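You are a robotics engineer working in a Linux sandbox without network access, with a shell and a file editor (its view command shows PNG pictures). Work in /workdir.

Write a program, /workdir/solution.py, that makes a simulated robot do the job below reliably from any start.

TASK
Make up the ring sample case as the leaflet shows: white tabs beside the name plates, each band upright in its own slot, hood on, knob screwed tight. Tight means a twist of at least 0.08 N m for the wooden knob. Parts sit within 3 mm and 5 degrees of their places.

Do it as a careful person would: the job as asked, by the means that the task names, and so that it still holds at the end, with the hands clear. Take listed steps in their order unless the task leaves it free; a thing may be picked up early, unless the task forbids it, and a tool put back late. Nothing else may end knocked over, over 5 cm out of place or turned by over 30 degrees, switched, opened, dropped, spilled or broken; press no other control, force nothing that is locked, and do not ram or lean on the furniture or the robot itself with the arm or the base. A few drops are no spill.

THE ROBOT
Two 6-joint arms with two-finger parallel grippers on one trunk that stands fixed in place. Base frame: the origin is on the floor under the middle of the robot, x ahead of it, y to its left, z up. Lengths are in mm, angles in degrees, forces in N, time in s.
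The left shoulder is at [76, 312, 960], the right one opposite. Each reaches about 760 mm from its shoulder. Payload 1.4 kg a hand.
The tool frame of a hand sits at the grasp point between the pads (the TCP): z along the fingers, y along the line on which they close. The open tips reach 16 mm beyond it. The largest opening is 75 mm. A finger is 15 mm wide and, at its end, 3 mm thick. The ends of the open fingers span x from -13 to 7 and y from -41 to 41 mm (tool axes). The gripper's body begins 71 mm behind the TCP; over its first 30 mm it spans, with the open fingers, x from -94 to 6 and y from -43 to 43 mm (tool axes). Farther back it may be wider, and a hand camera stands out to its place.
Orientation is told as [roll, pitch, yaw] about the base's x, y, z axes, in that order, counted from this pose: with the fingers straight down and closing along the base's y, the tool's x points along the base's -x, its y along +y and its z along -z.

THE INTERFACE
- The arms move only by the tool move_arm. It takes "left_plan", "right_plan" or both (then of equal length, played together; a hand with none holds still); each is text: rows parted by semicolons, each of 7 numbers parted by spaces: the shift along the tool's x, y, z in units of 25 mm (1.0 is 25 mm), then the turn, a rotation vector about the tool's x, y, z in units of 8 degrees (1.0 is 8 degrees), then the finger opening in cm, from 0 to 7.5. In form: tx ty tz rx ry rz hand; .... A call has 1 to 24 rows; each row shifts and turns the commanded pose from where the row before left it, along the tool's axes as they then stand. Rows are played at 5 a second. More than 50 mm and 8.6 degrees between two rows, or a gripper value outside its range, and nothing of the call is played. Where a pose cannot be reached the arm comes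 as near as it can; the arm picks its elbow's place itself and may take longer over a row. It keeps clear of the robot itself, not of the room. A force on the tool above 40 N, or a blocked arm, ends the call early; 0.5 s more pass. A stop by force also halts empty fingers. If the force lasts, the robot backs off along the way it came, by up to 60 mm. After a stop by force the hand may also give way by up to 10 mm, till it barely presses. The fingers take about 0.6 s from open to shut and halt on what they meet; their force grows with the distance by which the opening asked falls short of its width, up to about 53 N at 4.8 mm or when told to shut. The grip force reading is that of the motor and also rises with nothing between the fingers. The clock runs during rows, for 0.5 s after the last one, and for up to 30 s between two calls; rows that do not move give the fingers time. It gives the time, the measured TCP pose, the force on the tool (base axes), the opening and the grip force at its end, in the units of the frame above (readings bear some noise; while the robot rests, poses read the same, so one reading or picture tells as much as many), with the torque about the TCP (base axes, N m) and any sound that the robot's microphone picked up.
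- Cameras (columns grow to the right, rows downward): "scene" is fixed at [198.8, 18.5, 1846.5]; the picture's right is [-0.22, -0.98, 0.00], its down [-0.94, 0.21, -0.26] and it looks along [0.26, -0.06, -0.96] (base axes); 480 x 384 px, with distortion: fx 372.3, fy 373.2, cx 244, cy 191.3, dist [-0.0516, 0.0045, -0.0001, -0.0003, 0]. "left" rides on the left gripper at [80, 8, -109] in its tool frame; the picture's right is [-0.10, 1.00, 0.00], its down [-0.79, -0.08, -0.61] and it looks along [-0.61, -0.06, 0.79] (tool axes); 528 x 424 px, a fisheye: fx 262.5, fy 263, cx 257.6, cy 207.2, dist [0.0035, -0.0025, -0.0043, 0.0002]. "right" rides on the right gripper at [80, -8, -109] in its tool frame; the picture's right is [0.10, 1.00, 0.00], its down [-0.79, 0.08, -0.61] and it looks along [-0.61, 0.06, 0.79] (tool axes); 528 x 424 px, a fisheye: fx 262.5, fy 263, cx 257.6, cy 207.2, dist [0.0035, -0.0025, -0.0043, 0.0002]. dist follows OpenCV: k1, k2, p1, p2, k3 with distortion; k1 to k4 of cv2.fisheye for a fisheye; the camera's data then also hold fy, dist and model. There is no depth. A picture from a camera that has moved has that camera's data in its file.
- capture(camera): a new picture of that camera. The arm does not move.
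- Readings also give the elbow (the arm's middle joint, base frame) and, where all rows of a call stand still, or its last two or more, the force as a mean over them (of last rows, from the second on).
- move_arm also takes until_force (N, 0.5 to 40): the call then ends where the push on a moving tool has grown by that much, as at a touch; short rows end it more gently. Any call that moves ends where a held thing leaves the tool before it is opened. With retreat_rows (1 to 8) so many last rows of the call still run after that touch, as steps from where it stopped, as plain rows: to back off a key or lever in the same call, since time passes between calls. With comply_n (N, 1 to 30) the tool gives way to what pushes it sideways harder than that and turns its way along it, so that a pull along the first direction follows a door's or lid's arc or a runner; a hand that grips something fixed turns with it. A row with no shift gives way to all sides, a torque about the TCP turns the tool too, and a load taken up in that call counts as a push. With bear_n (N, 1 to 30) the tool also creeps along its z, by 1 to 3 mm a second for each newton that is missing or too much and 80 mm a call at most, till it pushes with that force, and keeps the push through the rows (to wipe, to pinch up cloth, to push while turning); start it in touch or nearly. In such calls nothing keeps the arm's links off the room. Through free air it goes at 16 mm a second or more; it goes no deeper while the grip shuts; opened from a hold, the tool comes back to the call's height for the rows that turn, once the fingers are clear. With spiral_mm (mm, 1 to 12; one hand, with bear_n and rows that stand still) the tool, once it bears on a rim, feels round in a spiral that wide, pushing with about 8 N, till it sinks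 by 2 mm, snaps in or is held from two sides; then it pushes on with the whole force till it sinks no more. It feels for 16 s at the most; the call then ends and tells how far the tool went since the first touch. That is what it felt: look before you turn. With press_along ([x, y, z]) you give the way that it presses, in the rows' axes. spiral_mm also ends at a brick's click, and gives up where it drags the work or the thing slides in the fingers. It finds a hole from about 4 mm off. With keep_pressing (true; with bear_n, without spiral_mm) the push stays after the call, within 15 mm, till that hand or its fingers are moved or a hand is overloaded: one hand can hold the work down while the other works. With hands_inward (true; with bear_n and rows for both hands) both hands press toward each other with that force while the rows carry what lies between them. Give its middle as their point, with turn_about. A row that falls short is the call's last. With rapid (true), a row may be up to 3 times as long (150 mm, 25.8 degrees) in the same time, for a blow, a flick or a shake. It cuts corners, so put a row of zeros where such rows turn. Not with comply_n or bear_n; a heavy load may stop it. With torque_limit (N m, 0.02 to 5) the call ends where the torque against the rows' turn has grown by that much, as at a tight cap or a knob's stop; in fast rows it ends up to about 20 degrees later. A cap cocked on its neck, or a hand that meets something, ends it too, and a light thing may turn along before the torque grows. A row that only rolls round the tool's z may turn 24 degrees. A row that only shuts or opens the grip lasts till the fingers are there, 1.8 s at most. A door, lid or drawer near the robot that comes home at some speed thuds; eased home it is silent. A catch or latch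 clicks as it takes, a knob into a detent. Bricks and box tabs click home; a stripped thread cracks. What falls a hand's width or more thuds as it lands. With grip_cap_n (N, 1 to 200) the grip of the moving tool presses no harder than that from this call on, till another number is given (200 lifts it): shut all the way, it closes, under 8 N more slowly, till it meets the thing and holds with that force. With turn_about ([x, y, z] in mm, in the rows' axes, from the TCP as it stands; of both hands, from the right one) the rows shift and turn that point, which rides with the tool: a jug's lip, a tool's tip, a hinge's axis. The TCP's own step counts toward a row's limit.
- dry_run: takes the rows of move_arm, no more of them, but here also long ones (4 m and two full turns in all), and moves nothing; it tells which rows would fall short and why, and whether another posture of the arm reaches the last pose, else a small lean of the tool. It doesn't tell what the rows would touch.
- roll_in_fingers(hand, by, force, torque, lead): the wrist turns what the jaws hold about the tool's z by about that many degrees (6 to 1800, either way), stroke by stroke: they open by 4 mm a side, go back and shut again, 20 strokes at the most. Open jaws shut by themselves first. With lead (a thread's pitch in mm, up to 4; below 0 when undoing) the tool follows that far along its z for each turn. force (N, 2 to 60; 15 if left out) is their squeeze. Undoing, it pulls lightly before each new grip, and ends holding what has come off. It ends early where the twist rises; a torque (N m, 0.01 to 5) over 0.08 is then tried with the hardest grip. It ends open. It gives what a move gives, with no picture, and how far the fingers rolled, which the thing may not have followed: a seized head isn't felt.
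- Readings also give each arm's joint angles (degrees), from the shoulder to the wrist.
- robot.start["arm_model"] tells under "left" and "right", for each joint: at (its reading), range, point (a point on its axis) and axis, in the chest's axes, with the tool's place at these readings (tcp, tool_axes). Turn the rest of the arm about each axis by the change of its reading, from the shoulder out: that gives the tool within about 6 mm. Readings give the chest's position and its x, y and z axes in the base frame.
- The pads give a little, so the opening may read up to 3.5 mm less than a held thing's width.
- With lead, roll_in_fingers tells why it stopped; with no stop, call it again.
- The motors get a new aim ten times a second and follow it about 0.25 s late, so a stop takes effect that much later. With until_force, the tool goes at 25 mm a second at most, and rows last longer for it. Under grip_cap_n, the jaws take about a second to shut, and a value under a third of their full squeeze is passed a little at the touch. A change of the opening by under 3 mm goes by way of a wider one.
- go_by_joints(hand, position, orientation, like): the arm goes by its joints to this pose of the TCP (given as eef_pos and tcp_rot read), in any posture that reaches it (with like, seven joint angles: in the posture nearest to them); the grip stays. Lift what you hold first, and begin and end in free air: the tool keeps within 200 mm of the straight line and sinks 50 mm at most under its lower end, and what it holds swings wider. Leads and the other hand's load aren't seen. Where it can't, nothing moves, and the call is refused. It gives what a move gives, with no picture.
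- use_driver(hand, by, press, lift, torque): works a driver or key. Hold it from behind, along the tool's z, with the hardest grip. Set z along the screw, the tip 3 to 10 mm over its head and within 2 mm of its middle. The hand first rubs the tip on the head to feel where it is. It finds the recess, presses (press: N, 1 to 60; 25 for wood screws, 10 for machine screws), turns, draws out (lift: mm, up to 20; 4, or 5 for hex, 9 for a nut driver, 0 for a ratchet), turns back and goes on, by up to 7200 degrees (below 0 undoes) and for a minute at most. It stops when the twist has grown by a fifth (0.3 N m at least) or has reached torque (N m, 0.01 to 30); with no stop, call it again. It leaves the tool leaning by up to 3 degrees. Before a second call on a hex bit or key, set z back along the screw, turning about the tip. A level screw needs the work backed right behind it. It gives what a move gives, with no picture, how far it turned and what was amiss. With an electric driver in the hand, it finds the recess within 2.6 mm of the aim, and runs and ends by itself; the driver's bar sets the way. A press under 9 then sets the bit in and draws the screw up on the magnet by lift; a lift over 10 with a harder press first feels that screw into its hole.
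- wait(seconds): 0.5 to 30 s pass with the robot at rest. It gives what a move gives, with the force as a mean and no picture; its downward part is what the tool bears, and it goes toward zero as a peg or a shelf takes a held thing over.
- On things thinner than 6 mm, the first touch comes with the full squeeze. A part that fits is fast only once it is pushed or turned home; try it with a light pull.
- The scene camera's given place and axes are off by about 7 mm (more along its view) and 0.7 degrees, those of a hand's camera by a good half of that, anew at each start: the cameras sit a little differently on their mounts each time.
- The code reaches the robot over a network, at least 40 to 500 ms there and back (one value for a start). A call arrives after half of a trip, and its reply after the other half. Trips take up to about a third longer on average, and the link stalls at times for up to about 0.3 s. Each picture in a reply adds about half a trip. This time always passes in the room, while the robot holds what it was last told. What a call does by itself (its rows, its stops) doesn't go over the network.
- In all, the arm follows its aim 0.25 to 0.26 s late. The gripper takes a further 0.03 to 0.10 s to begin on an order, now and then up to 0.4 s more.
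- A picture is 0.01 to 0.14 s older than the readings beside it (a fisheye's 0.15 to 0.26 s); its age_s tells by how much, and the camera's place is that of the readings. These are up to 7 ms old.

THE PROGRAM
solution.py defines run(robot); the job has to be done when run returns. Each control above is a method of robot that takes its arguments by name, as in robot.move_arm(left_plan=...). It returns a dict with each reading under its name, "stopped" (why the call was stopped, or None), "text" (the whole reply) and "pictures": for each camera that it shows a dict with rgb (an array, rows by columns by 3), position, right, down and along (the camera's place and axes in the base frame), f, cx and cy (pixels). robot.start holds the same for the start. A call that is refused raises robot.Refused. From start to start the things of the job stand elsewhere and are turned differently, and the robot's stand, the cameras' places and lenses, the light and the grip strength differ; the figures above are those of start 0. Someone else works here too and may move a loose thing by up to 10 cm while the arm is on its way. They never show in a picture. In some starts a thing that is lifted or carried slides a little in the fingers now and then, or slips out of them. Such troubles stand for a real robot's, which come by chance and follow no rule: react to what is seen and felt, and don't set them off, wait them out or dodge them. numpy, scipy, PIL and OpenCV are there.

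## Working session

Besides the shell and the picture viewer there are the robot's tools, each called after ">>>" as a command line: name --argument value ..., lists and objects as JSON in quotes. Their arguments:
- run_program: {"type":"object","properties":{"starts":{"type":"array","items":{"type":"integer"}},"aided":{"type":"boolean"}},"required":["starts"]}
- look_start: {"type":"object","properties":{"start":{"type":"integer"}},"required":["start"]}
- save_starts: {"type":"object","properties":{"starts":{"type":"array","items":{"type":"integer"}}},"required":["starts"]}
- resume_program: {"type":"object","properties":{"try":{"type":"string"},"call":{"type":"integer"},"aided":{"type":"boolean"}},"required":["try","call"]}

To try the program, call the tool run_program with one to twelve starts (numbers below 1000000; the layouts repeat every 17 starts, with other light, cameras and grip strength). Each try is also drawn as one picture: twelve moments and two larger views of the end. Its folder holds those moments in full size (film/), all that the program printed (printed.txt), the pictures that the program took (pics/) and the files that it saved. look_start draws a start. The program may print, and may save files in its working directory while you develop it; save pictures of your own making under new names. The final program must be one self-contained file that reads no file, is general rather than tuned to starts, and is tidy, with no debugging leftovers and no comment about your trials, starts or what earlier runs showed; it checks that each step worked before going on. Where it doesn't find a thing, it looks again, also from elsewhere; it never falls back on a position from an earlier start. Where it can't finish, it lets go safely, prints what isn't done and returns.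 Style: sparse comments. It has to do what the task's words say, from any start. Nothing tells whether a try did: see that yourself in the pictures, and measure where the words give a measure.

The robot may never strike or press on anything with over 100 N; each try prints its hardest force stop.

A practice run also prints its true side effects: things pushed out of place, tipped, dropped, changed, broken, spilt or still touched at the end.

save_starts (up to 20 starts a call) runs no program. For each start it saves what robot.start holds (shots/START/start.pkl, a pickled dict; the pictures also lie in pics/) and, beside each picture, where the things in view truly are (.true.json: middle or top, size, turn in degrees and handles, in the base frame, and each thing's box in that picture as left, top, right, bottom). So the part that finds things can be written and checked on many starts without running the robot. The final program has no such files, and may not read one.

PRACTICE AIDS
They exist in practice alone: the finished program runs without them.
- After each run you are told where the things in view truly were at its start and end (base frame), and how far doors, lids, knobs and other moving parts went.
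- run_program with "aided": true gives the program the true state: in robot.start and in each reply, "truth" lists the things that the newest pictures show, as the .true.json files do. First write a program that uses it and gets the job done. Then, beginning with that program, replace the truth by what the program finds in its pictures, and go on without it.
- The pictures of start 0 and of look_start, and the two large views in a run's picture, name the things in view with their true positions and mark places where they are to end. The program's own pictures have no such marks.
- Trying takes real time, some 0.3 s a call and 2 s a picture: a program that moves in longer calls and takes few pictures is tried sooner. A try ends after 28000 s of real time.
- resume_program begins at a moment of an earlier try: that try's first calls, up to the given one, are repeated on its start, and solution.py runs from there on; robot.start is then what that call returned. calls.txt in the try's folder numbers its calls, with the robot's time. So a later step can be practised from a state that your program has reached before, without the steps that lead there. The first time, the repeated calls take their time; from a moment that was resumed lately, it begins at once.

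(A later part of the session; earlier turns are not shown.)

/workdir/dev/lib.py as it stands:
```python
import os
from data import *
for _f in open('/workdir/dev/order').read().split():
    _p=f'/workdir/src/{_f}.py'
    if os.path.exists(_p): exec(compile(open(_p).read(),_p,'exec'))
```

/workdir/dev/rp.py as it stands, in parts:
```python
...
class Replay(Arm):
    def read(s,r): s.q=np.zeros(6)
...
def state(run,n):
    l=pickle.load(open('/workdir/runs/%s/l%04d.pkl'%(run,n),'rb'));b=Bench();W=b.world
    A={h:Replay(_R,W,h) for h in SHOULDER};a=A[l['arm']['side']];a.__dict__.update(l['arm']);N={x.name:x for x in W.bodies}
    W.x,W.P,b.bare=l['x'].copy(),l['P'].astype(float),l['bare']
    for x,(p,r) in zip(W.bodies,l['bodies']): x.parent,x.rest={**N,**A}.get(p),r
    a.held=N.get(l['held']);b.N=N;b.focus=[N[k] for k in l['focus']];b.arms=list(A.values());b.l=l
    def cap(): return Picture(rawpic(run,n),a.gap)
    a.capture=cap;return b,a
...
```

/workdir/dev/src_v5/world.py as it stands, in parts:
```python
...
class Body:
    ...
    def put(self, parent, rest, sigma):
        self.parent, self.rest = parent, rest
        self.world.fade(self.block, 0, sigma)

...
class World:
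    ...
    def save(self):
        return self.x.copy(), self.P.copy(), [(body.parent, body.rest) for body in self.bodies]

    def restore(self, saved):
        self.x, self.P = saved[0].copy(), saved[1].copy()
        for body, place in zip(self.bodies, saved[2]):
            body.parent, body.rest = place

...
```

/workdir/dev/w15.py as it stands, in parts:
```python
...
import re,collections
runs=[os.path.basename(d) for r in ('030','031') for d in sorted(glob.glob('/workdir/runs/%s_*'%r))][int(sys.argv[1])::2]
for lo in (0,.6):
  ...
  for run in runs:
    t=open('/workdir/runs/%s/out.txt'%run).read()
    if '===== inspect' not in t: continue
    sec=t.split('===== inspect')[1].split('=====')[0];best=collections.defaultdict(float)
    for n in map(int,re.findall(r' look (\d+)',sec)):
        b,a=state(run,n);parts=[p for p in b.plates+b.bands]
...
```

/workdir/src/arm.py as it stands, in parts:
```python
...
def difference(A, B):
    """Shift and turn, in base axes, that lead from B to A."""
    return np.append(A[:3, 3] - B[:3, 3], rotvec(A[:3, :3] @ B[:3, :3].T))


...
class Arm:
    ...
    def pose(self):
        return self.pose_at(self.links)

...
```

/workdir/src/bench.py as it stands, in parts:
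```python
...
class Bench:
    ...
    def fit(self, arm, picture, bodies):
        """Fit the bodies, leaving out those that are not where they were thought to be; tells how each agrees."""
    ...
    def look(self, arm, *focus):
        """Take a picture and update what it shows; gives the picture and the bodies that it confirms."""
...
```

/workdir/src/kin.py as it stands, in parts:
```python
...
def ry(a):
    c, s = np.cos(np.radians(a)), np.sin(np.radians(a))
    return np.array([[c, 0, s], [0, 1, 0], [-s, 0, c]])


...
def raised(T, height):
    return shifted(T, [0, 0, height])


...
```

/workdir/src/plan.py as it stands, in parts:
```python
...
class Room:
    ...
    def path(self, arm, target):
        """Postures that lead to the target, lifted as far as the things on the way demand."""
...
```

View /workdir/dev/a.png

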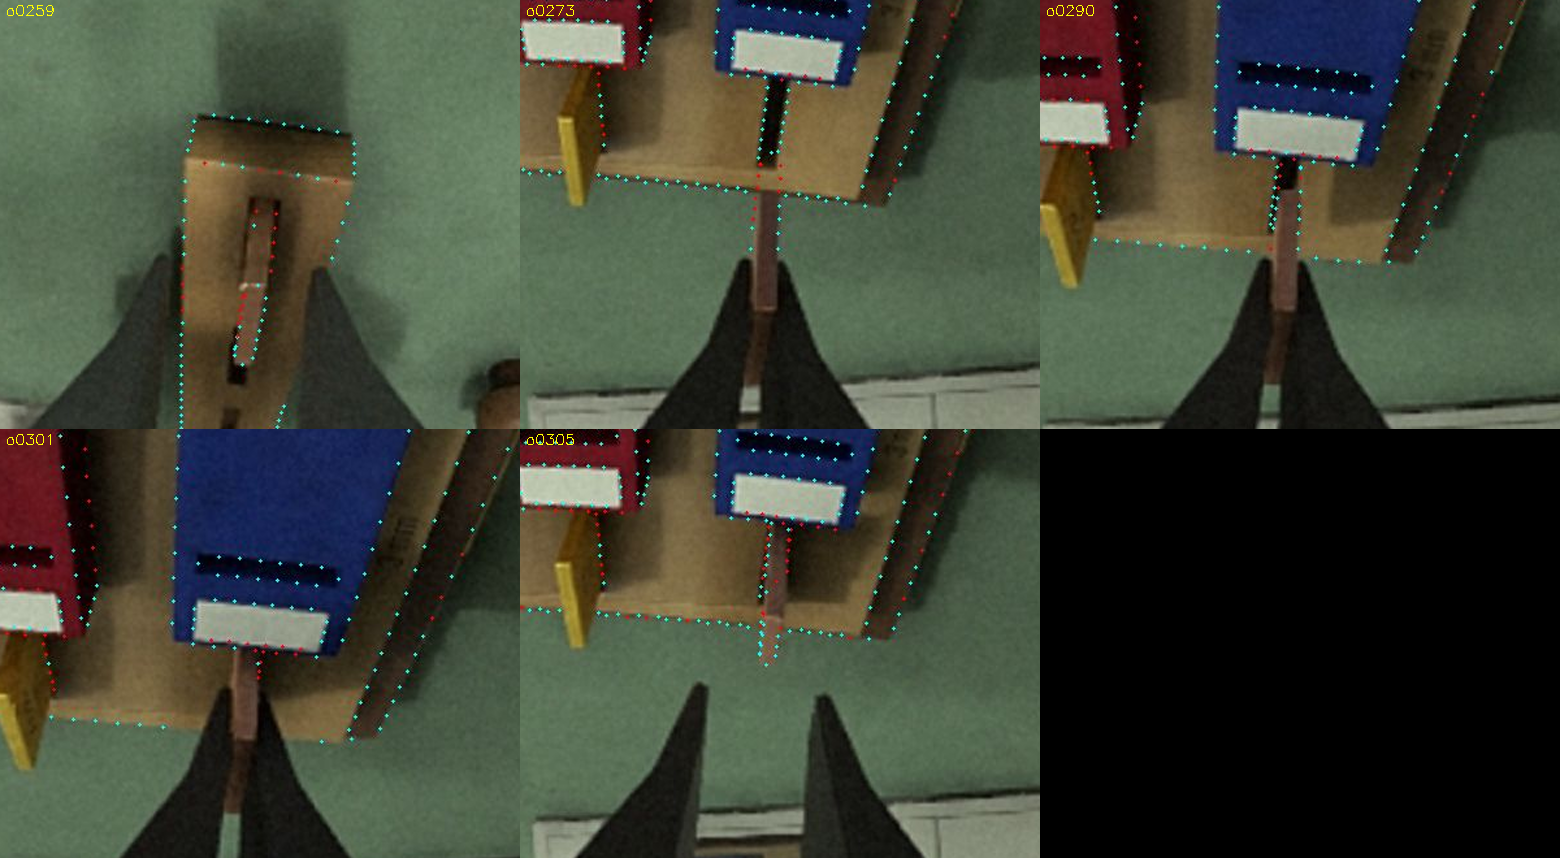

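View /workdir/dev/b.png

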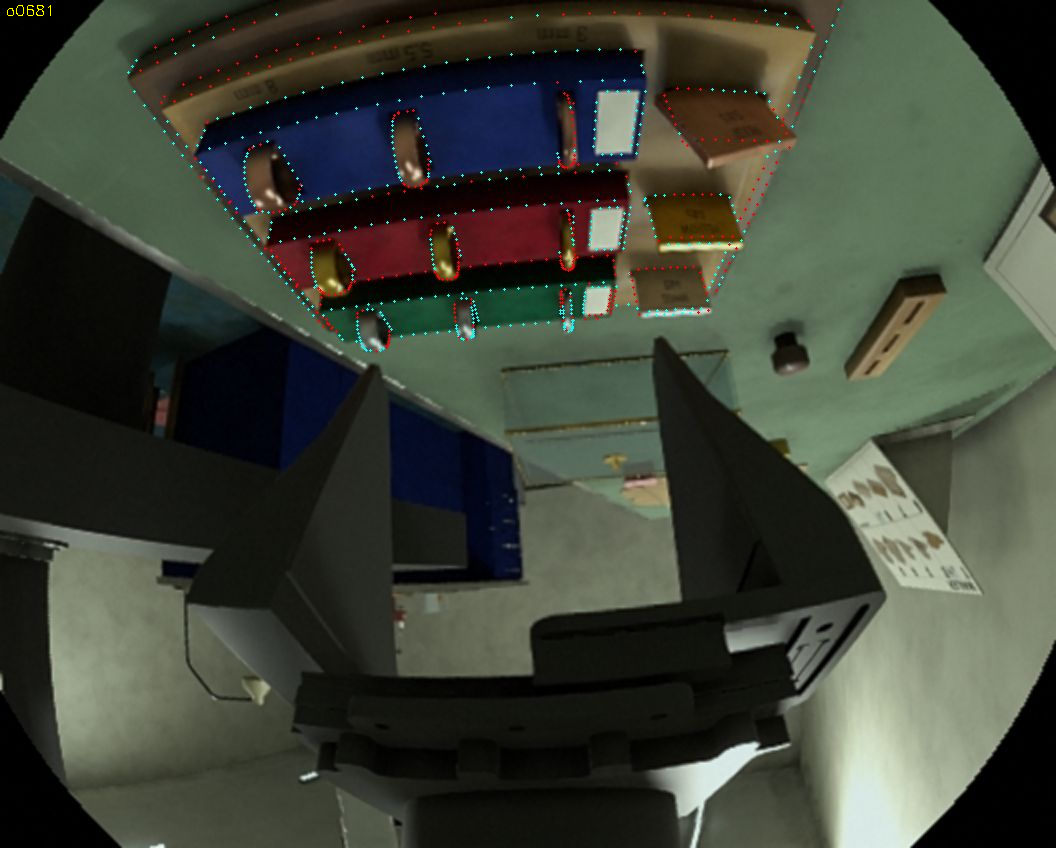

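```bash
cd /workdir/dev; cat > w16.py <<'E'
from rp import *
import re,collections
runs=[os.path.basename(d) for r in ('030','031','034') for d in sorted(glob.glob('/workdir/runs/%s_*'%r))][int(sys.argv[1])::2]
for run in runs:
    t=open('/workdir/runs/%s/out.txt'%run).read()
    if '===== inspect' not in t: continue
    sec=t.split('===== inspect')[1].split('=====')[0]
    n=int(re.findall(r' look (\d+)',sec)[0]);b,a=state(run,n);pic,_=b.look(a,b.case);s=run[4:]+' '
    for p in b.plates:
        saved=b.world.save();rest=p.rest;out=[]
        for tilt in (0,15,-15):
            p.put(p.holder,raised(rest,abs(tilt)/4)@pose(R=ry(tilt)),[1,.5,1.5,1.5,3,1.5]);v=b.world.fit(a,pic,[p]).get(p,0);d=difference(p.local,rest)
            out.append('%.2f/%.1f/%.0f'%(v,d[2],d[4]));b.world.restore(saved)
        s+=' | '+' '.join(out)
    print(s)
E
export OMP_NUM_THREADS=1; python w16.py 0 > /tmp/a0 & python w16.py 1 > /tmp/a1; wait; cat /tmp/a0 /tmp/a1 | sed 's/start//; s/0\././g'
```

```text
104  | .25/.7/-0 .10/2.5/-12 .06/2.7/14 | .68/-1.4/-1 .34/2.7/-11 .43/1.3/9 | .77/.3/-1 .38/3.2/9 .47/2.4/-11
106  | .28/.7/0 .09/2.5/-14 .06/2.4/14 | .56/.4/0 .47/.8/10 .33/2.3/-10 | .75/.4/-1 .40/3.2/10 .43/2.6/-11
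109  | .22/.3/1 .15/1.3/-13 .17/1.9/12 | .67/.4/0 .46/1.4/-8 .51/2.2/8 | .41/1.3/1 .27/3.5/12 .16/4.1/-14
113  | .27/.5/0 .31/1.7/6 .18/2.2/-11 | .73/.2/0 .38/2.2/9 .44/1.1/-8 | .45/.3/1 .25/3.0/11 .14/3.2/-16
112  | .24/1.2/1 .09/2.4/-13 .17/2.7/9 | .61/-1.0/0 .39/1.5/11 .27/3.6/-12 | .65/1.2/-1 .33/3.9/11 .35/2.1/-13
117  | .39/.3/0 .20/2.6/10 .25/1.8/-13 | .45/.2/-0 .31/1.6/-11 .21/2.9/11 | .64/-.4/0 .52/.9/7 .41/1.3/-9
153  | .27/.1/0 .15/1.6/11 .10/2.1/-13 | .55/-.2/0 .40/2.6/10 .30/1.5/-11 | .45/.0/0 .20/4.2/12 .20/2.7/-14
155  | .26/.7/1 .11/2.5/-14 .06/2.6/14 | .68/-1.4/-0 .34/2.7/-10 .47/1.2/10 | .75/.7/-1 .49/2.8/-9 .30/3.8/11
157  | .25/.7/1 .18/2.2/9 .09/2.4/-13 | .70/-1.8/0 .45/.9/9 .34/2.2/-8 | .76/.5/-0 .46/3.7/10 .40/3.2/-11
159  | .23/.9/1 .18/2.2/8 .09/2.4/-14 | .70/-2.1/0 .32/2.5/-12 .42/.7/10 | .75/.5/-1 .54/1.9/-8 .36/3.2/9
161  | .19/.3/-0 .14/2.8/-15 .12/2.2/16 | .56/.0/-0 .42/1.7/-10 .28/1.6/10 | .80/.2/-0 .42/1.4/-10 .51/1.4/7
163  | .26/.8/-0 .16/2.0/-9 .06/2.2/14 | .69/-1.5/-1 .31/1.5/11 .30/.9/-11 | .37/1.1/-2 .30/3.8/13 .71/3.4/-15
101  | .23/-.0/1 .13/2.3/-15 .11/2.2/16 | .60/.5/0 .51/1.0/10 .37/2.3/-10 | .82/.6/1 .47/1.9/-8 .57/1.7/8
103  | .42/.2/-0 .30/2.0/-11 .16/2.2/12 | .44/-.2/-0 .23/1.8/-12 .24/1.8/12 | .34/-.1/0 .18/3.0/-17 .12/4.3/13
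105  | .19/.3/0 .12/2.4/-13 .11/2.2/15 | .68/-1.6/-0 .42/1.5/10 .35/2.7/-11 | .77/.5/-0 .43/2.2/-10 .48/2.4/8
107  | .24/1.0/0 .06/2.7/14 .09/2.5/-13 | .67/-1.1/-1 .27/2.6/-10 .36/1.6/11 | .62/1.2/-0 .28/2.8/-12 .36/3.8/10
111  | .29/1.0/0 .16/2.0/-8 .06/2.7/14 | .71/-1.4/-0 .36/3.1/-11 .46/1.1/11 | .66/.8/-1 .34/3.4/-11 .38/3.7/10
110  | .22/.6/0 .13/2.6/-12 .11/2.2/17 | .59/.3/0 .36/2.0/-10 .37/1.1/9 | .73/.8/1 .49/1.6/-7 .52/1.9/8
114  | .22/.7/-1 .06/2.7/14 .12/2.1/-12 | .70/-2.0/-0 .31/1.2/11 .24/2.8/-12 | .70/.4/-0 .36/3.6/10 .39/2.6/-11
116  | .37/.3/1 .13/1.8/-12 .34/2.1/9 | .48/-.2/1 .25/2.4/-14 .31/1.5/9 | .59/.5/0 .42/1.6/-8 .56/1.5/7
154  | .38/-.1/1 .23/1.4/-10 .28/1.3/8 | .60/.4/1 .29/1.9/-11 .40/1.6/11 | .55/.3/1 .14/3.2/-15 .37/3.0/10
156  | .21/.2/-0 .09/2.4/-13 .11/2.2/16 | .59/.4/-1 .46/1.0/10 .33/2.5/-12 | .70/.6/-0 .51/2.1/8 .48/1.2/-9
158  | .28/1.1/-0 .13/2.2/-10 .06/3.0/14 | .68/-1.4/-1 .30/1.4/-12 .31/1.5/10 | .63/.7/-0 .28/2.8/-13 .35/3.4/9
160  | .35/-.0/-1 .18/2.1/12 .19/2.0/-12 | .65/.3/1 .40/2.2/9 .36/2.2/-10 | .44/.6/-0 .19/3.2/-14 .32/3.4/8
162  | .24/.7/1 .11/2.7/-15 .06/2.4/14 | .70/-1.6/-0 .47/1.0/11 .37/2.7/-10 | .62/.9/-0 .42/3.0/-11 .39/3.7/11
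164  | .29/.3/1 .15/2.3/12 .15/2.2/-12 | .61/.3/0 .36/2.3/11 .35/1.8/-10 | .47/.9/1 .23/3.5/12 .17/3.8/-15
```

```bash
cd /workdir; wc -l src/*.py; cat src/job.py
```

```text
   267 src/arm.py
   196 src/bench.py
    81 src/cam.py
    75 src/find.py
    82 src/grip.py
   499 src/job.py
   140 src/kin.py
   183 src/locate.py
    90 src/parts.py
   204 src/plan.py
   201 src/shapes.py
   169 src/world.py
  2187 total


# ----------------------------------------------------------------- the job

SURVEY = [(310, 330, -10, 0), (310, 230, -10, 0), (290, 80, -10, -15)]
FURTHER_SURVEY = [(250, 200, 0, -30), (250, 400, 0, 20), (500, 400, -35, 10), (500, 230, -35, -10), (440, 40, -35, -35)]
NEARBY = [(0, 0, 0), (0, 0, 80), (-130, 130, 0), (-130, -130, 0), (120, 130, 0), (120, -130, 0)]
EVERYWHERE = [(x, y, 40) for x in (260, 450, 650) for y in (-440, -220, 0, 220, 440)]
TIGHT = 0.18


class Job:
    def __init__(self, robot):
        self.robot, self.bench = robot, Bench()
        self.arms = [Arm(robot, self.bench.world, side) for side in SHOULDER]
        self.busy, self.direct, self.blind_spots = None, True, []
        self.todo = [*self.bench.bars.values(), *self.bench.plates, *self.bench.bands, self.bench.hood, self.bench.knob]

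    # Getting about

    def cross(self, arm, target):
        depth = SKYLINE - apply(arm.pose, PAD_OUTLINE)[:, 2].min()
        if depth > 4:
            arm.rise(depth + 8)
        arm.drive(Room(self.bench, arm.held).path(arm, target))

    def park(self, arm):
        posture = np.array([np.sign(SHOULDER[arm.side][1]) * 45, 0, 100, 75, 0, 0])
        self.cross(arm, Room(self.bench).indoors(arm.pose_at(posture)))

    def travel(self, arm, target):
        """Go to a pose over whatever lies on the way; tells whether the hand got there."""
        if self.busy not in (None, arm):
            self.park(self.busy)
        self.busy = arm
        for _ in range(2):
            self.cross(arm, target)
            arm.resync()
            if np.linalg.norm(difference(arm.within_reach(target), arm.pose)[:3]) < 17:
                return True
        return False

    def approach(self, arm, tool):
        """Travel to above a pose, high enough to clear a thing that someone may have moved there."""
        lowest = apply(tool @ arm.held.local, arm.held.shape.vertices) if arm.held else apply(tool, PAD_OUTLINE)
        if not self.travel(arm, raised(tool, max(SKYLINE + 16 - lowest[:, 2].min(), 22))):
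            raise Mishap("the %s hand did not get where it was sent" % arm.side)

    def overlook(self, arm, x, y, pitch, yaw):
        mirror = np.sign(SHOULDER[arm.side][1])
        self.travel(arm, pose([x, mirror * y, 980], from_rpy([0, pitch, mirror * yaw])))

    def view(self, arm, point, distance, turn=0.0, slant=8):
        """Bring the hand's camera above a point, so that the fingers do not hide it."""
        offset = pose([0.25 * distance - 80, 0, 110 - distance])
        for lean in range(slant, -30, -6):
            T = arm.within_reach(pose(point, rz(arm.bearing(point) + turn) @ ry(-lean) @ DOWN) @ offset, point)
            if body_clearance(T) > 15:
                break
        arm.opening = arm.opening if arm.held else 75.0
        self.travel(arm, Room(self.bench).indoors(T))

    def face(self, arm, point, distance, T):
        """View a point at a slant, along the y of a pose."""
        self.view(arm, point, distance, (heading(T[:, 1:]) - arm.bearing(point) + 90) % 180 - 90, 34)

    def nearest_arm(self, point):
        return min(self.arms, key=lambda arm: np.linalg.norm(point - SHOULDER[arm.side]) - 120 * (arm is self.busy))

    # Finding things

    def survey(self):
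        for arm in self.arms[::-1]:
            pictures = []
            for place, opening in zip(SURVEY, (75.0, 50.0, 75.0)):
                arm.opening = opening
                self.overlook(arm, *place)
                pictures.append(arm.capture())
            arm.mount = find_mount(arm.side, pictures)
            for place in SURVEY[::-1] + FURTHER_SURVEY[3:4]:
                self.overlook(arm, *place)
                self.bench.scan(arm)
                arm.opening = 0.0
        for body in self.bench.large:
            with suppress(Unable if isinstance(body, Part) else ()):
                self.find(body)
        for store in self.bench.stores:
            store.assign()

    def find(self, body):
        for place in SURVEY[2:] + FURTHER_SURVEY + SURVEY[:2]:
            for arm in sorted(self.arms, key=lambda arm: arm is not self.busy):
                if body.known:
                    return
                if arm.held is not self.bench.hood:
                    self.overlook(arm, *place)
                    self.bench.scan(arm)
        if not body.known:
            raise Unable("the %s was not found" % body.name)

    def confirm(self, arm, body, *others):
        """Look at a body; if the thing on the table that carries it has gone, find that again."""
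        root, before, eye = body.carriers[-1], body.pose, arm.camera[:3, 3]
        picture, seen = self.bench.look(arm, body, *others)
        gone = (root in self.bench.large and not any(root in other.carriers for other in seen)
                and not any(np.linalg.norm(eye - spot) < 20 for spot in self.blind_spots))
        if gone:
            if arm.held is self.bench.hood:
                arm = self.arms[arm is self.arms[0]]
            for distance, turn in ((230, 0), (300, 60)):
                self.view(arm, root.middle, distance, turn)
                if root in self.bench.look(arm, root)[1]:
                    break
            else:
                root.forget()
                self.recover(root) if isinstance(root, Part) else self.find(root)
        change = difference(body.pose, before)
        if gone and np.linalg.norm(change[:3]) < 3:
            self.blind_spots.append(eye)
            raise Mishap("the %s was hard to see" % root.name)
        if gone or np.linalg.norm(change[:3]) > 25 or np.linalg.norm(change[3:]) > 10:
            raise Mishap("the %s was not where it had been" % root.name)
        return picture, seen

    def examine(self, part, T):
        """Look from three sides for a part near a pose, and take in how it lies; false if it is not there."""
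        bench, point, clues = self.bench, apply(T, part.shape.middle), []
        arm, distance = self.nearest_arm(point), 170 + 0.6 * part.shape.radius
        seat = part.rest if part.parent is part.holder else part.seat
        part.forget()
        for turn in (70, -70, 0):
            if turn or abs(T[2, 1]) > 0.8:
                self.view(arm, point, distance, turn)
            else:
                self.face(arm, point, distance, T)
            clues.append(bench.clue(arm, bench.look(arm)[0], part))
            if len(clues) > 1:
                T, clarity, seated = best_pose(clues, bench.relief(), T, part.shape.radius + 15, part.holder.pose @ seat)
                if clarity < 0.08 * len(clues):
                    return False
        if part in bench.plates:
            T = right_way_up(clues, T)
        if seated and (T[2, 2] > 0.9 or part not in bench.plates):
            part.put(part.holder, seat, IN_SEAT)
        else:
            bench.lay(arm, part, T)
        return True

    def recover(self, part):
        """Search for a part that has fallen or gone, beginning where it was last."""
        bench, dismissed, last = self.bench, [], part.goal if part.last is None else part.last
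        origin = last[:3, 3] * [1, 1, 0]
        for x, y, turn in [*(origin + NEARBY), *sorted(EVERYWHERE, key=lambda place: np.linalg.norm(place - origin))]:
            near = pose([np.clip(x, 260, 700), np.clip(y, -480, 480), TABLE], last[:3, :3])
            arm = self.nearest_arm(near[:3, 3])
            self.view(arm, near[:3, 3], 290, turn)
            overview = bench.clue(arm, bench.look(arm)[0], part)
            for _ in range(3):
                overview.dismiss(dismissed)
                T, clarity, _ = best_pose([overview], bench.relief(), near, 230, part.goal)
                if clarity < 0.15:
                    break
                if self.examine(part, T):
                    return
                dismissed.append(apply(T, part.shape.middle))
        if part not in bench.large:
            raise Unable("the %s was not found" % part.name)
        self.find(part)

    def take_stock(self, store):
        """Tell by their colour and width which parts stand in the slots."""
        for turn in (0, 70, -70, 30, -30, 0, 50):
            arm = self.nearest_arm(store.body.middle)
            self.view(arm, store.body.middle, 190, turn)
            with suppress(Mishap):
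                store.study(self.confirm(arm, store.body)[0], arm.camera)
            if store.looks.min() >= 2:
                store.assign()
                return
        raise Unable("the parts on the %s could not be told apart" % store.body.name)

    # Moving parts

    def pick(self, part):
        arm, grip, self.direct = Route(self.bench, self.arms, part).pickup()
        if (not grip or len(part.awkward) > 1 and part.small) and part.parent is None and self.rake(part):
            return
        if not grip:
            raise Unable("no hand can take the %s" % part.name)

        def tool(height):
            return raised(part.pose @ grip.tool, height)

        def expect(height, tolerance):
            if np.linalg.norm(apply(inv(tool(height)) @ arm.pose, TIP * UP) - TIP * UP) > tolerance:
                arm.rise(32)
                raise Mishap("the hand did not come to rest at the %s" % part.name)

        part.awkward.append(tool(0))
        opening = arm.opening = Room(self.bench, part).opening(tool(0), grip.width, np.minimum(grip.margin, (24, 16, 9)))
        self.approach(arm, tool(10))
        self.confirm(arm, part)
        arm.glide(tool(18))
        arm.settle(tool(18), [3, 2, 4, 2, 2, 2])
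        expect(18, 12)
        arm.glide(tool(3))
        self.confirm(arm, part)
        arm.settle(tool(3 * grip.edgewise), [1.6, 0.9, 1.7, 1.3, 1.5, 1.3])
        if grip.edgewise:
            arm.glide(tool(-1.5), step=1, push=0.5)
            arm.relax()
        expect(0, 5)
        arm.fingers(0, grip_cap_n=part.kind.force)
        felt = arm.gap + (1.3 if part.kind.force > 50 else 0.35)
        if abs(felt - grip.width) > 1.25 + 0.04 * grip.width:
            arm.fingers(opening)
            arm.rise(32)
            store = next((store for store in self.bench.stores if store.body is part.parent), None)
            if store and 1.5 < felt < 10:
                store.felt(part, felt)
            else:
                part.forget()
            raise Mishap("the fingers felt %.1f mm instead of the %s" % (felt, part.name))
        part.awkward.clear()
        self.hold(arm, part, grip)
        arm.rise(32)

    def rake(self, part):
        """Slide a part that is hard to take as it lies with the shut fingertips; false if there is no way to."""
        arm = self.nearest_arm(part.middle)
        tool, shift = Route(self.bench, self.arms, part).slide(arm)
        if tool is None:
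            return False
        touch, arm.opening = inv(part.pose) @ tool, 0.0
        self.approach(arm, tool)
        self.confirm(arm, part)
        arm.glide(raised(part.pose @ touch, 14))
        arm.settle(raised(part.pose @ touch, 12), [2, 2, 2, 3, 3, 3])
        for share in (0, 0, 0.2, 0.4, 0.7, 1):
            arm.glide(shifted(part.pose @ touch, share * shift), step=4, push=0.5)
        arm.rise(32)
        part.forget()
        part.awkward.clear()
        return True

    def hold(self, arm, part, grip):
        """The pads square the part to themselves; along them, it stays as it was."""
        miss = inv(arm.pose) @ part.pose @ grip.tool
        tip = np.array([0, 0, TIP])
        rest = pose((apply(miss, tip) - tip) * [1, 0, 1]) @ about(tip, ry(rotvec(miss[:3, :3])[1])) @ inv(grip.tool)
        part.put(arm, rest, part.play(rest, 1.0))
        arm.held, arm.held_width = part, arm.gap

    def release(self, arm, parent, rest, sigma):
        part, arm.held = arm.held, None
        arm.relax()
        arm.fingers(Room(self.bench, part).opening(arm.pose, arm.gap, (18, 12, 7)))
        part.put(parent, rest, sigma)
        arm.rise(34)

    def set_down(self, arm):
        """Stand the held part on a free spot of the table."""
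        part = arm.held
        stop = Route(self.bench, self.arms, part).stop(arm)

        def tool(height):
            return raised(stop, height) @ inv(part.local)

        self.approach(arm, tool(0))
        self.watch(arm, 1.0)
        if Room(self.bench, part).distance(apply(stop, part.shape.lattice), floor=0).min() < 6:
            raise Mishap("the spot for the %s is no longer free" % part.name)
        arm.glide(tool(7), step=5)
        self.watch(arm, 0.3)
        arm.settle(tool(5), [4, 4, 1.5, 0.7, 0.7, 0.7])
        arm.glide(raised(arm.pose, tool(1.5)[2, 3] - arm.pose[2, 3]), step=1.5)
        self.release(arm, None, shifted(stop, (part.middle - apply(stop, part.shape.middle)) * [1, 1, 0]), planar(2, 2))
        self.bench.world.tie(arm, part)
        if part.small:
            self.examine(part, part.pose)
        else:
            self.confirm(arm, part)

    def watch(self, arm, slide, *others):
        """Look at the held part, which may have slid by about so many mm."""
        part = arm.held
        part.loosen(part.play(part.local, slide))
        return part in (self.confirm(arm, *others, part) if others else self.bench.look(arm, part))[1]

    def insert(self, arm):
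        """Bring the held part over its seat and let it sink in; gives the seat as the part lies in it, if it went in."""
        part = arm.held
        kind, holder = part.kind, part.holder
        seats = part.seat @ kind.twins
        cost = effort(arm, Room(self.bench, part), pose(2 * UP) @ holder.pose @ seats @ inv(part.local), arm.gap, 1.5 * kind.lean + 2)
        if part is self.bench.knob:
            cost += 0.3 * np.minimum(np.roll(cost, 5) + np.roll(cost, 10), 150)
        seat = seats[cost.argmin()]
        if not np.isfinite(cost.min()) or not clear_of_robot(arm, holder.pose @ seat @ inv(part.local)):
            return None

        def tool(height):
            mouth = apply(holder.pose @ part.seat, [0, 0, part.shape.lo[2] + kind.rim - 2])
            return arm.within_reach(raised(holder.pose @ seat, height) @ inv(part.local), mouth)

        def height():
            return part.pose[2, 3] - (holder.pose @ seat)[2, 3]

        def home():
            foot = apply(inv(holder.pose @ part.seat) @ part.pose @ inv(seat) @ part.seat, [0, 0, part.shape.lo[2] + 3])
            return height() < 4.5 and abs(foot[1]) < 2 and abs(foot[0]) < 2 + 0.3 * kind.rim

        self.approach(arm, tool(0))
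        self.watch(arm, 2.5, holder)
        for attempt in range(4):
            arm.glide(tool(kind.rim + 4), step=5)
            arm.settle(tool(kind.rim + 3), [1, 1, 1, 0.6, 0.6, 0.6])
            for _ in range(3):
                self.watch(arm, 0.5, holder)
                moved = np.linalg.norm(difference(tool(kind.rim + 2), arm.pose)[:2])
                arm.settle(tool(kind.rim + 2), [0.4, 0.3, 1, 0.6, 0.6, 0.3])
                if moved < 1.5:
                    break
            arm.glide(tool(kind.rim - 3), step=2, push=1.5)
            if height() < kind.rim - 1:
                arm.glide(tool(-1.5), step=2.5, push=2.0)
            self.watch(arm, 0.5, holder)
            if not home():
                arm.relax()
                arm.play([arm.aim] * 2, spiral_mm=3, **arm.pressing(5))
                self.watch(arm, 1.5, holder)
            if home():
                return seat
            arm.rise(12)
        return None

    def deliver(self, arm):
        part = arm.held
        seat = self.insert(arm) if self.direct else None
        if seat is None:
            part.distrust += 70 * self.direct * (np.abs(part.kind.widths - arm.gap) < 4)
            self.direct = False
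            self.set_down(arm)
            return
        if part is self.bench.knob:
            self.stroke(arm)
        self.release(arm, part.holder, seat, IN_SEAT)

    def shows_seated(self, arm, parts, agreement):
        """Those of the parts whose edges show them in their seats."""
        seen = self.confirm(arm, parts[0].holder, *parts)[1]
        return [part for part in parts if seen.get(part, 0) > agreement and not part.displaced]

    def verify(self, part):
        """Whether the part sits in its seat; if not, this takes in how it lies."""
        if self.shows_seated(self.busy, [part], 0.42):
            return True
        if self.examine(part, part.pose) and part.parent is part.holder and not part.small:
            self.confirm(self.busy, part)
            if part.displaced:
                self.bench.lay(self.busy, part, part.pose)
        return part.parent is part.holder

    def install(self, part):
        """Take whichever step is next for the part, till it is seen in its seat."""
        for _ in range(40):
            try:
                if not part.known:
                    self.recover(part)
                elif part.parent in self.arms:
                    self.deliver(part.parent)
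                elif part.parent is not part.holder:
                    self.pick(part)
                elif self.verify(part):
                    if part is self.bench.knob:
                        self.tighten()
                    return
            except Mishap as mishap:
                print("Trying again:", mishap)
        raise Unable("the %s could not be put in its place" % part.name)

    def inspect(self):
        """Before the hood goes on, see that everything is still in its seat."""
        case, doubtful = self.bench.case, self.bench.plates + self.bench.bands
        for turn in (0, 90, 45):
            arm = self.nearest_arm(case.middle)
            self.face(arm, case.middle, 190, case.pose @ pose(R=rz(turn)))
            for part in doubtful:
                part.loosen(np.multiply(0.5, IN_SEAT))
            with suppress(Mishap):
                seated = self.shows_seated(arm, doubtful, 0.3)
                doubtful = [part for part in doubtful if part not in seated]
            if not doubtful:
                break
        for part in doubtful:
            self.install(part)

    # The knob

    def sweep(self, arm, tool, step):
        """The tool's poses as it turns about the stud, as far as the arm can follow."""
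        stud = self.bench.hood.pose[:3, 3]
        tools = np.array([about(stud, rz(step * k)) @ tool for k in range(55)])
        able = np.isfinite(effort(arm, None, tools, 0, 0.5)) & (np.abs(arm.solve(tools)[0][:, 5]) < 106)
        return tools[:1 + np.argmin(np.append(able[1:], False))]

    def stroke(self, arm, angle=360):
        """Turn the knob between the fingers clockwise; gives the angle by which the hand turned."""
        start = arm.pose
        tools = self.sweep(arm, start, -4)[:1 + angle // 4]
        arm.drive([arm.joints_for(raised(T, -k / 90)) for k, T in enumerate(tools)], push=1.0)
        return (heading(start) - heading(arm.pose) + 20) % 360 - 20

    def twist_felt(self, arm):
        return np.mean([self.robot.wait(seconds=0.5)[arm.side + "_moment"][2] for _ in range(4)])

    def knob_grip(self):
        """The hand and its pose about the knob's foot from which it can turn the farthest."""
        foot, options = apply(self.bench.hood.pose, [0, 0, COLLAR]), []
        for arm in self.arms:
            for grip, *_ in grips([0, 0, 16.5], 8, 26, [rz(arm.bearing(foot))], (0, -5, -10, -15, -20))[::3]:
                tools = self.sweep(arm, self.sweep(arm, shifted(grip, foot), 4)[-1], -4)
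                options.append((len(tools) - 80 * (1 + grip[2, 2]) + 4 * (arm is self.busy), arm, tools[min(2, len(tools) - 1)]))
        _, arm, grip = max(options, key=first)
        return arm, shifted(grip, -foot)

    def tighten(self):
        """Run the knob down with a light grip, then turn it with a firmer one till the fingers slip on it."""
        knob, hood = self.bench.knob, self.bench.hood
        arm, grip = self.knob_grip()
        left, forces, proofs = knob.local[2, 3] - COLLAR, [24, 24, 24, 32, 32, 45, 45], 0

        def tool(height):
            return shifted(grip, apply(hood.pose, [0, 0, COLLAR + max(left, 0) + height]))

        arm.opening = 50.0
        self.approach(arm, tool(8))
        for _ in range(45):
            knob.put(hood, pose([0, 0, COLLAR + max(left, 0)]), [0.5, 0.5, 3, 0, 0, 0])
            if knob in self.confirm(arm, knob)[1]:
                left += 0.3 * (knob.local[2, 3] - COLLAR - max(left, 0))
            if proofs == 2 or not forces:
                break
            arm.glide(tool(0))
            arm.settle(tool(0), [0.5, 0.5, 1, 0.7, 0.7, 2])
            arm.fingers(0, grip_cap_n=forces.pop(0) if left < -0.5 else KNOB_KIND.force)
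            if arm.gap < 22:
                arm.fingers(50.0)
                knob.forget()
                raise Mishap("the knob is not on the stud")
            angle = self.stroke(arm, 28 if left < -0.5 else 360)
            if left >= -0.5:
                left -= angle / 360
            elif self.twist_felt(arm) > TIGHT:
                proofs += 1
            else:
                left, proofs = 0.0, 0
            arm.fingers(50.0)
            arm.drive([arm.joints_for(T) for T in self.sweep(arm, tool(4), -8)[int(max(angle, 0) / 8)::-1]])
            arm.resync()
        arm.rise(40)
        if proofs < 2:
            raise Unable("the knob is not tight")

    # The whole

    def work(self):
        while self.todo:
            for store in self.bench.stores:
                if self.todo[0] in store.parts and not store.looks.any():
                    self.take_stock(store)
            if self.todo[0] is self.bench.hood:
                self.inspect()
            self.install(self.todo[0])
            self.todo.pop(0)

    def withdraw(self):
        """Leave nothing in the fingers, and take the hands clear."""
        for arm in 2 * self.arms:
            with suppress(Mishap, Unable):
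                if arm.held:
                    self.set_down(arm)
        for arm in self.arms:
            with suppress(Mishap):
                if arm.held:
                    arm.play([arm.aim] * 24, **arm.pressing(2))
                    self.release(arm, None, arm.held.pose, planar(5, 5))
        if self.busy:
            self.park(self.busy)


def run(robot):
    job = Job(robot)
    try:
        job.survey()
        job.work()
    except Exception as trouble:
        print("Stopped: %s. Not done: %s." % (trouble, ", ".join(part.name for part in job.todo)))
    job.withdraw()
```

```bash
cd /workdir; cat src/bench.py; cat dev/w16.py
```

```text
# ------------------------------------------------------------------- bench

AGREES = 0.27
IN_SEAT, SEATED = [1, 1, 1.5, 2, 2, 2], [2, 2, 2.2, 4, 4, 4]


class Part(Body):
    """A body with a seat in another one."""

    def __init__(self, name, shape, kind, holder, seat):
        super().__init__(holder.world, name, shape)
        self.kind, self.holder, self.seat = kind, holder, seat
        self.small, self.distrust, self.awkward = shape.radius < 40, np.zeros(len(kind.grips)), []

    @property
    def goal(self):
        return self.holder.pose @ self.seat

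    @property
    def displaced(self):
        return np.any(np.abs(difference(self.local, self.rest)) > SEATED)

    @staticmethod
    def play(rest, slide):
        """The uncertainty of a part that lies so in the hand: it slides and turns along the pads, hardly across."""
        along = 1 - rest[1, :3] ** 2
        return slide * np.append(0.15 + 0.85 * along, 2.5 - 2.2 * along)


class Store:
    """The rack or the strip, with the evidence on which part stands in which slot."""

    def __init__(self, body, parts, slots):
        self.body, self.parts, self.slots = body, parts, slots
        self.misfit, self.looks = np.zeros((len(parts), len(slots))), np.zeros(len(slots))

    def study(self, picture, camera):
        metals = {part.shape.colour: tint(PALETTE[PAINT[part.shape.colour]]) for part in self.parts}
        stand = inv(camera) @ self.body.pose
        for j, slot in enumerate(self.slots):
            patches = [colours_on(picture, [(self.body.shape, stand)], part.shape, stand @ slot, part.shape.colour)
                       for part in self.parts]
            outline = picture.project(apply(stand @ slot, self.parts[0].shape.vertices))
            if min(map(len, patches)) < 20 or not picture.sees(outline).all():
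                continue
            self.looks[j] += 1
            rgb = min(patches, key=len)
            hue = np.median(tint(rgb[rgb[:, 0] >= np.percentile(rgb[:, 0], 65)]), 0)
            for i, (part, rgb) in enumerate(zip(self.parts, patches)):
                metallic = np.clip(np.maximum((rgb[:, 0] - 55) / 30, (tint(rgb)[:, 0] - 0.01) / 0.1), 0, 1)
                self.misfit[i, j] += 20 * np.linalg.norm((hue - metals[part.shape.colour]) * [1, 3, 1])
                self.misfit[i, j] -= np.sum(metallic - 0.55) / max(map(len, patches))

    def assign(self):
        for part, j in zip(self.parts, optimize.linear_sum_assignment(self.misfit)[1]):
            if part.parent is self.body or not self.looks.any():
                part.put(self.body, self.slots[j], [0.5, 0.5, 0.3, 1, 0, 1])

    def felt(self, part, width):
        """Take in the width that the fingers found where the part was thought to stand."""
        j = [slot is part.rest for slot in self.slots].index(True)
        self.misfit[:, j] += [3 * (abs(other.kind.widths[0] - width) > 1.25) for other in self.parts]
        self.assign()


class Bench:
    """What is known of the things on the table, and the looks that keep it up to date."""

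    def __init__(self):
        self.world = world = World()
        self.case, self.rack, self.strip = Body(world, "base", CASE), Body(world, "rack", RACK), Body(world, "strip", STRIP)
        self.bars = {metal: Part(VELVET[metal] + " bar", bar_shape(VELVET[metal]), BAR_KIND, self.case, pose([POCKET_X, y, FLOOR]))
                     for metal, y in ROWS.items()}
        self.plates = [Part(metal + " gold plate", plate_shape(metal), PLATE_KIND, self.case, pose([PLATE_X, y, FLOOR]))
                       for metal, y in ROWS.items()]
        self.bands = [Part("%s %s gold band" % (size, metal), band_shape(metal, width), band_kind(width), self.bars[metal],
                           pose([BAND_SLOT[size], 0, 21], rz(90)))
                      for metal in ("rose", "yellow", "white") for size, width in BAND_WIDTH.items()]
        self.hood = Part("hood", HOOD, HOOD_KIND, self.case, pose([0, 0, FLOOR]))
        self.knob = Part("knob", KNOB, KNOB_KIND, self.hood, pose([0, 0, COLLAR + THREAD]))
        self.large = [self.case, self.rack, *self.bars.values(), self.hood, self.strip, self.knob]
        self.bare = np.zeros(GROUND.shape[:2], bool)
        self.stores = [Store(self.strip, self.plates, [pose([x, 0, 6]) for x in STRIP_SLOTS]),
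                       Store(self.rack, self.bands, [pose([x, y, 16]) for x, y in RACK_SLOTS])]

    @property
    def table(self):
        return ndimage.binary_opening(ndimage.binary_closing(self.bare), iterations=2)

    def relief(self):
        """A function that gives the height of the table and the known things under points."""
        grid = np.stack(np.meshgrid(*map(np.arange, GROUND[0, 0, :2], GROUND[-1, -1, :2]), TABLE + 20, indexing="ij"), -1)[:, :, 0]
        eye = pose([450, 0, 1e5])
        rays = (grid - eye[:3, 3]).reshape(-1, 3)
        rays /= np.linalg.norm(rays, axis=1, keepdims=True)
        heights = np.maximum(eye[2, 3] + cast(self.world.scene(eye), rays, False)[0] * rays[:, 2], TABLE).reshape(grid.shape[:2])
        for store in self.stores:
            for slot in store.slots if store.body.known else []:
                T, shape = store.body.pose @ slot, store.parts[0].shape
                outline = np.int32(apply(T, corners(shape.lo, shape.hi)) - GROUND[0, 0] + 0.5)[:, [1, 0]]
                cv2.fillConvexPoly(heights, cv2.convexHull(outline.copy()), T[2, 3] + shape.lo[2])
        heights = np.float32(ndimage.minimum_filter(heights, 3))
        return lambda points: on_ground(heights, points, 1.0)

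    def clue(self, arm, picture, part):
        return Clue(picture, arm.camera, self.world.scene(arm.camera, [part]), part.shape,
                    ndimage.binary_erosion(ndimage.binary_fill_holes(self.table), iterations=2))

    def lay(self, arm, part, T):
        """Take in that an arm's pictures show a part lying loose at T."""
        part.put(None, T, [1, 1, 1, 1.5, 1.5, 1.5])
        self.world.tie(arm, part)

    def fit(self, arm, picture, bodies):
        """Fit the bodies, leaving out those that are not where they were thought to be; tells how each agrees."""
        verdict, bodies = {}, list(bodies)
        while bodies:
            saved = self.world.save()
            fits = self.world.fit(arm, picture, bodies)
            verdict.update(fits)
            worst = min(fits.values(), default=1)
            if worst >= AGREES:
                break
            self.world.restore(saved)
            bodies = [body for body in bodies if fits.get(body, 1) > min(AGREES, worst + 0.05)]
        return verdict

    def look(self, arm, *focus):
        """Take a picture and update what it shows; gives the picture and the bodies that it confirms."""
        picture = arm.prepare(arm.capture())
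        eye = arm.camera[:3, 3]
        centre, span = (eye + arm.pose[:3, 3]) / 2, 0.8 * (eye[2] - TABLE) + 30
        bodies = [body for body in self.large if body.known and body.parent in (None, self.case)
                  and np.linalg.norm((body.middle - centre)[:2]) < span + body.shape.radius]
        bodies = list(dict.fromkeys(bodies + [carrier for body in focus for carrier in body.carriers]))
        loose = [body for body in bodies if body.parent is None and body in self.large and eye[2] > body.middle[2] + 40]
        for body in loose:
            body.loosen(planar(0.3, 0.15))
            if self.world.spread(arm, body) * np.linalg.norm(body.middle - eye) > 6:
                score, T = self.search(arm, picture, body, [body.pose @ pose(R=rz(turn)) for turn in (-8, -4, 0, 4, 8)], 70)
                if score > 0.3:
                    self.world.sighted(arm, body, T)
        verdict = self.fit(arm, picture, bodies)
        for body in loose:
            if verdict.get(body, 1) < AGREES and self.seek(arm, picture, body, body.middle, 130):
                verdict = self.fit(arm, picture, bodies)
        return picture, {body: agreement for body, agreement in verdict.items() if agreement >= AGREES}

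    def search(self, arm, picture, body, stances, span):
        others = self.world.scene(arm.camera, [rider for rider, _ in body.load])
        return search(picture, arm.camera, others, body.load, stances, span)

    def colours(self, arm, picture, body, colour):
        return colours_on(picture, self.world.scene(arm.camera), body.shape, inv(arm.camera) @ body.pose, colour)

    def shows_tab(self, arm, picture, bar):
        rgb = self.colours(arm, picture, bar, "tab")
        return np.sum(rgb.min(1) > 75) > 0.5 * len(rgb) + 5

    def seek(self, arm, picture, body, around, span):
        """Search the picture for a thing that stands on the table, and take it in if its edges fit there."""
        world = self.world
        tabbed = body in self.bars.values()
        lopsided = tabbed or body is self.case
        facing = heading(body.pose) if body.known else -90
        turns = [0] if body is self.knob else range(-90, 270 if lopsided else 90, 10)
        score, T = self.search(arm, picture, body, [pose([*around[:2], TABLE], rz(facing + turn)) for turn in turns], span)
        if score < 0.1:
            return False
        before, trials = world.save(), []
        for stance in (T, T @ pose(R=rz(180)))[:1 + lopsided]:
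            body.put(None, stance, planar(60, 30))
            world.sighted(arm, body, stance)
            fits = world.fit(arm, picture, [rider for rider, _ in body.load if rider in self.large])
            agreement = np.mean(list(fits.values())) if body in fits else 0
            trials.append((agreement * (not tabbed or self.shows_tab(arm, picture, body)), world.save()))
            world.restore(before)
        agreement, after = max(trials, key=first)
        if agreement < 0.35 or score + agreement < 0.8:
            return False
        world.restore(after)
        return True

    def scan(self, arm):
        """Look from high up for the things not yet found, and note where the table is bare."""
        picture, _ = self.look(arm)
        for body in self.large:
            if not body.known:
                self.seek(arm, picture, body, arm.pose[:3, 3] + [80, 0, 0], 380)
        P = apply(inv(arm.camera), GROUND)
        distance, pixels = np.linalg.norm(P, axis=2), picture.project(P)
        rgb, seen = picture.sample(pixels), picture.sees(pixels) & (distance < 640)
        covered = np.isfinite(cast(self.world.scene(arm.camera), (P / distance[..., None]).reshape(-1, 3), False)[0])
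        self.bare |= seen & ((likeness(rgb, PALETTE[0]) > 0.4) | covered.reshape(seen.shape))
from rp import *
import re,collections
runs=[os.path.basename(d) for r in ('030','031','034') for d in sorted(glob.glob('/workdir/runs/%s_*'%r))][int(sys.argv[1])::2]
for run in runs:
    t=open('/workdir/runs/%s/out.txt'%run).read()
    if '===== inspect' not in t: continue
    sec=t.split('===== inspect')[1].split('=====')[0]
    n=int(re.findall(r' look (\d+)',sec)[0]);b,a=state(run,n);pic,_=b.look(a,b.case);s=run[4:]+' '
    for p in b.plates:
        saved=b.world.save();rest=p.rest;out=[]
        for tilt in (0,15,-15):
            p.put(p.holder,raised(rest,abs(tilt)/4)@pose(R=ry(tilt)),[1,.5,1.5,1.5,3,1.5]);v=b.world.fit(a,pic,[p]).get(p,0);d=difference(p.local,rest)
            out.append('%.2f/%.1f/%.0f'%(v,d[2],d[4]));b.world.restore(saved)
        s+=' | '+' '.join(out)
    print(s)
```

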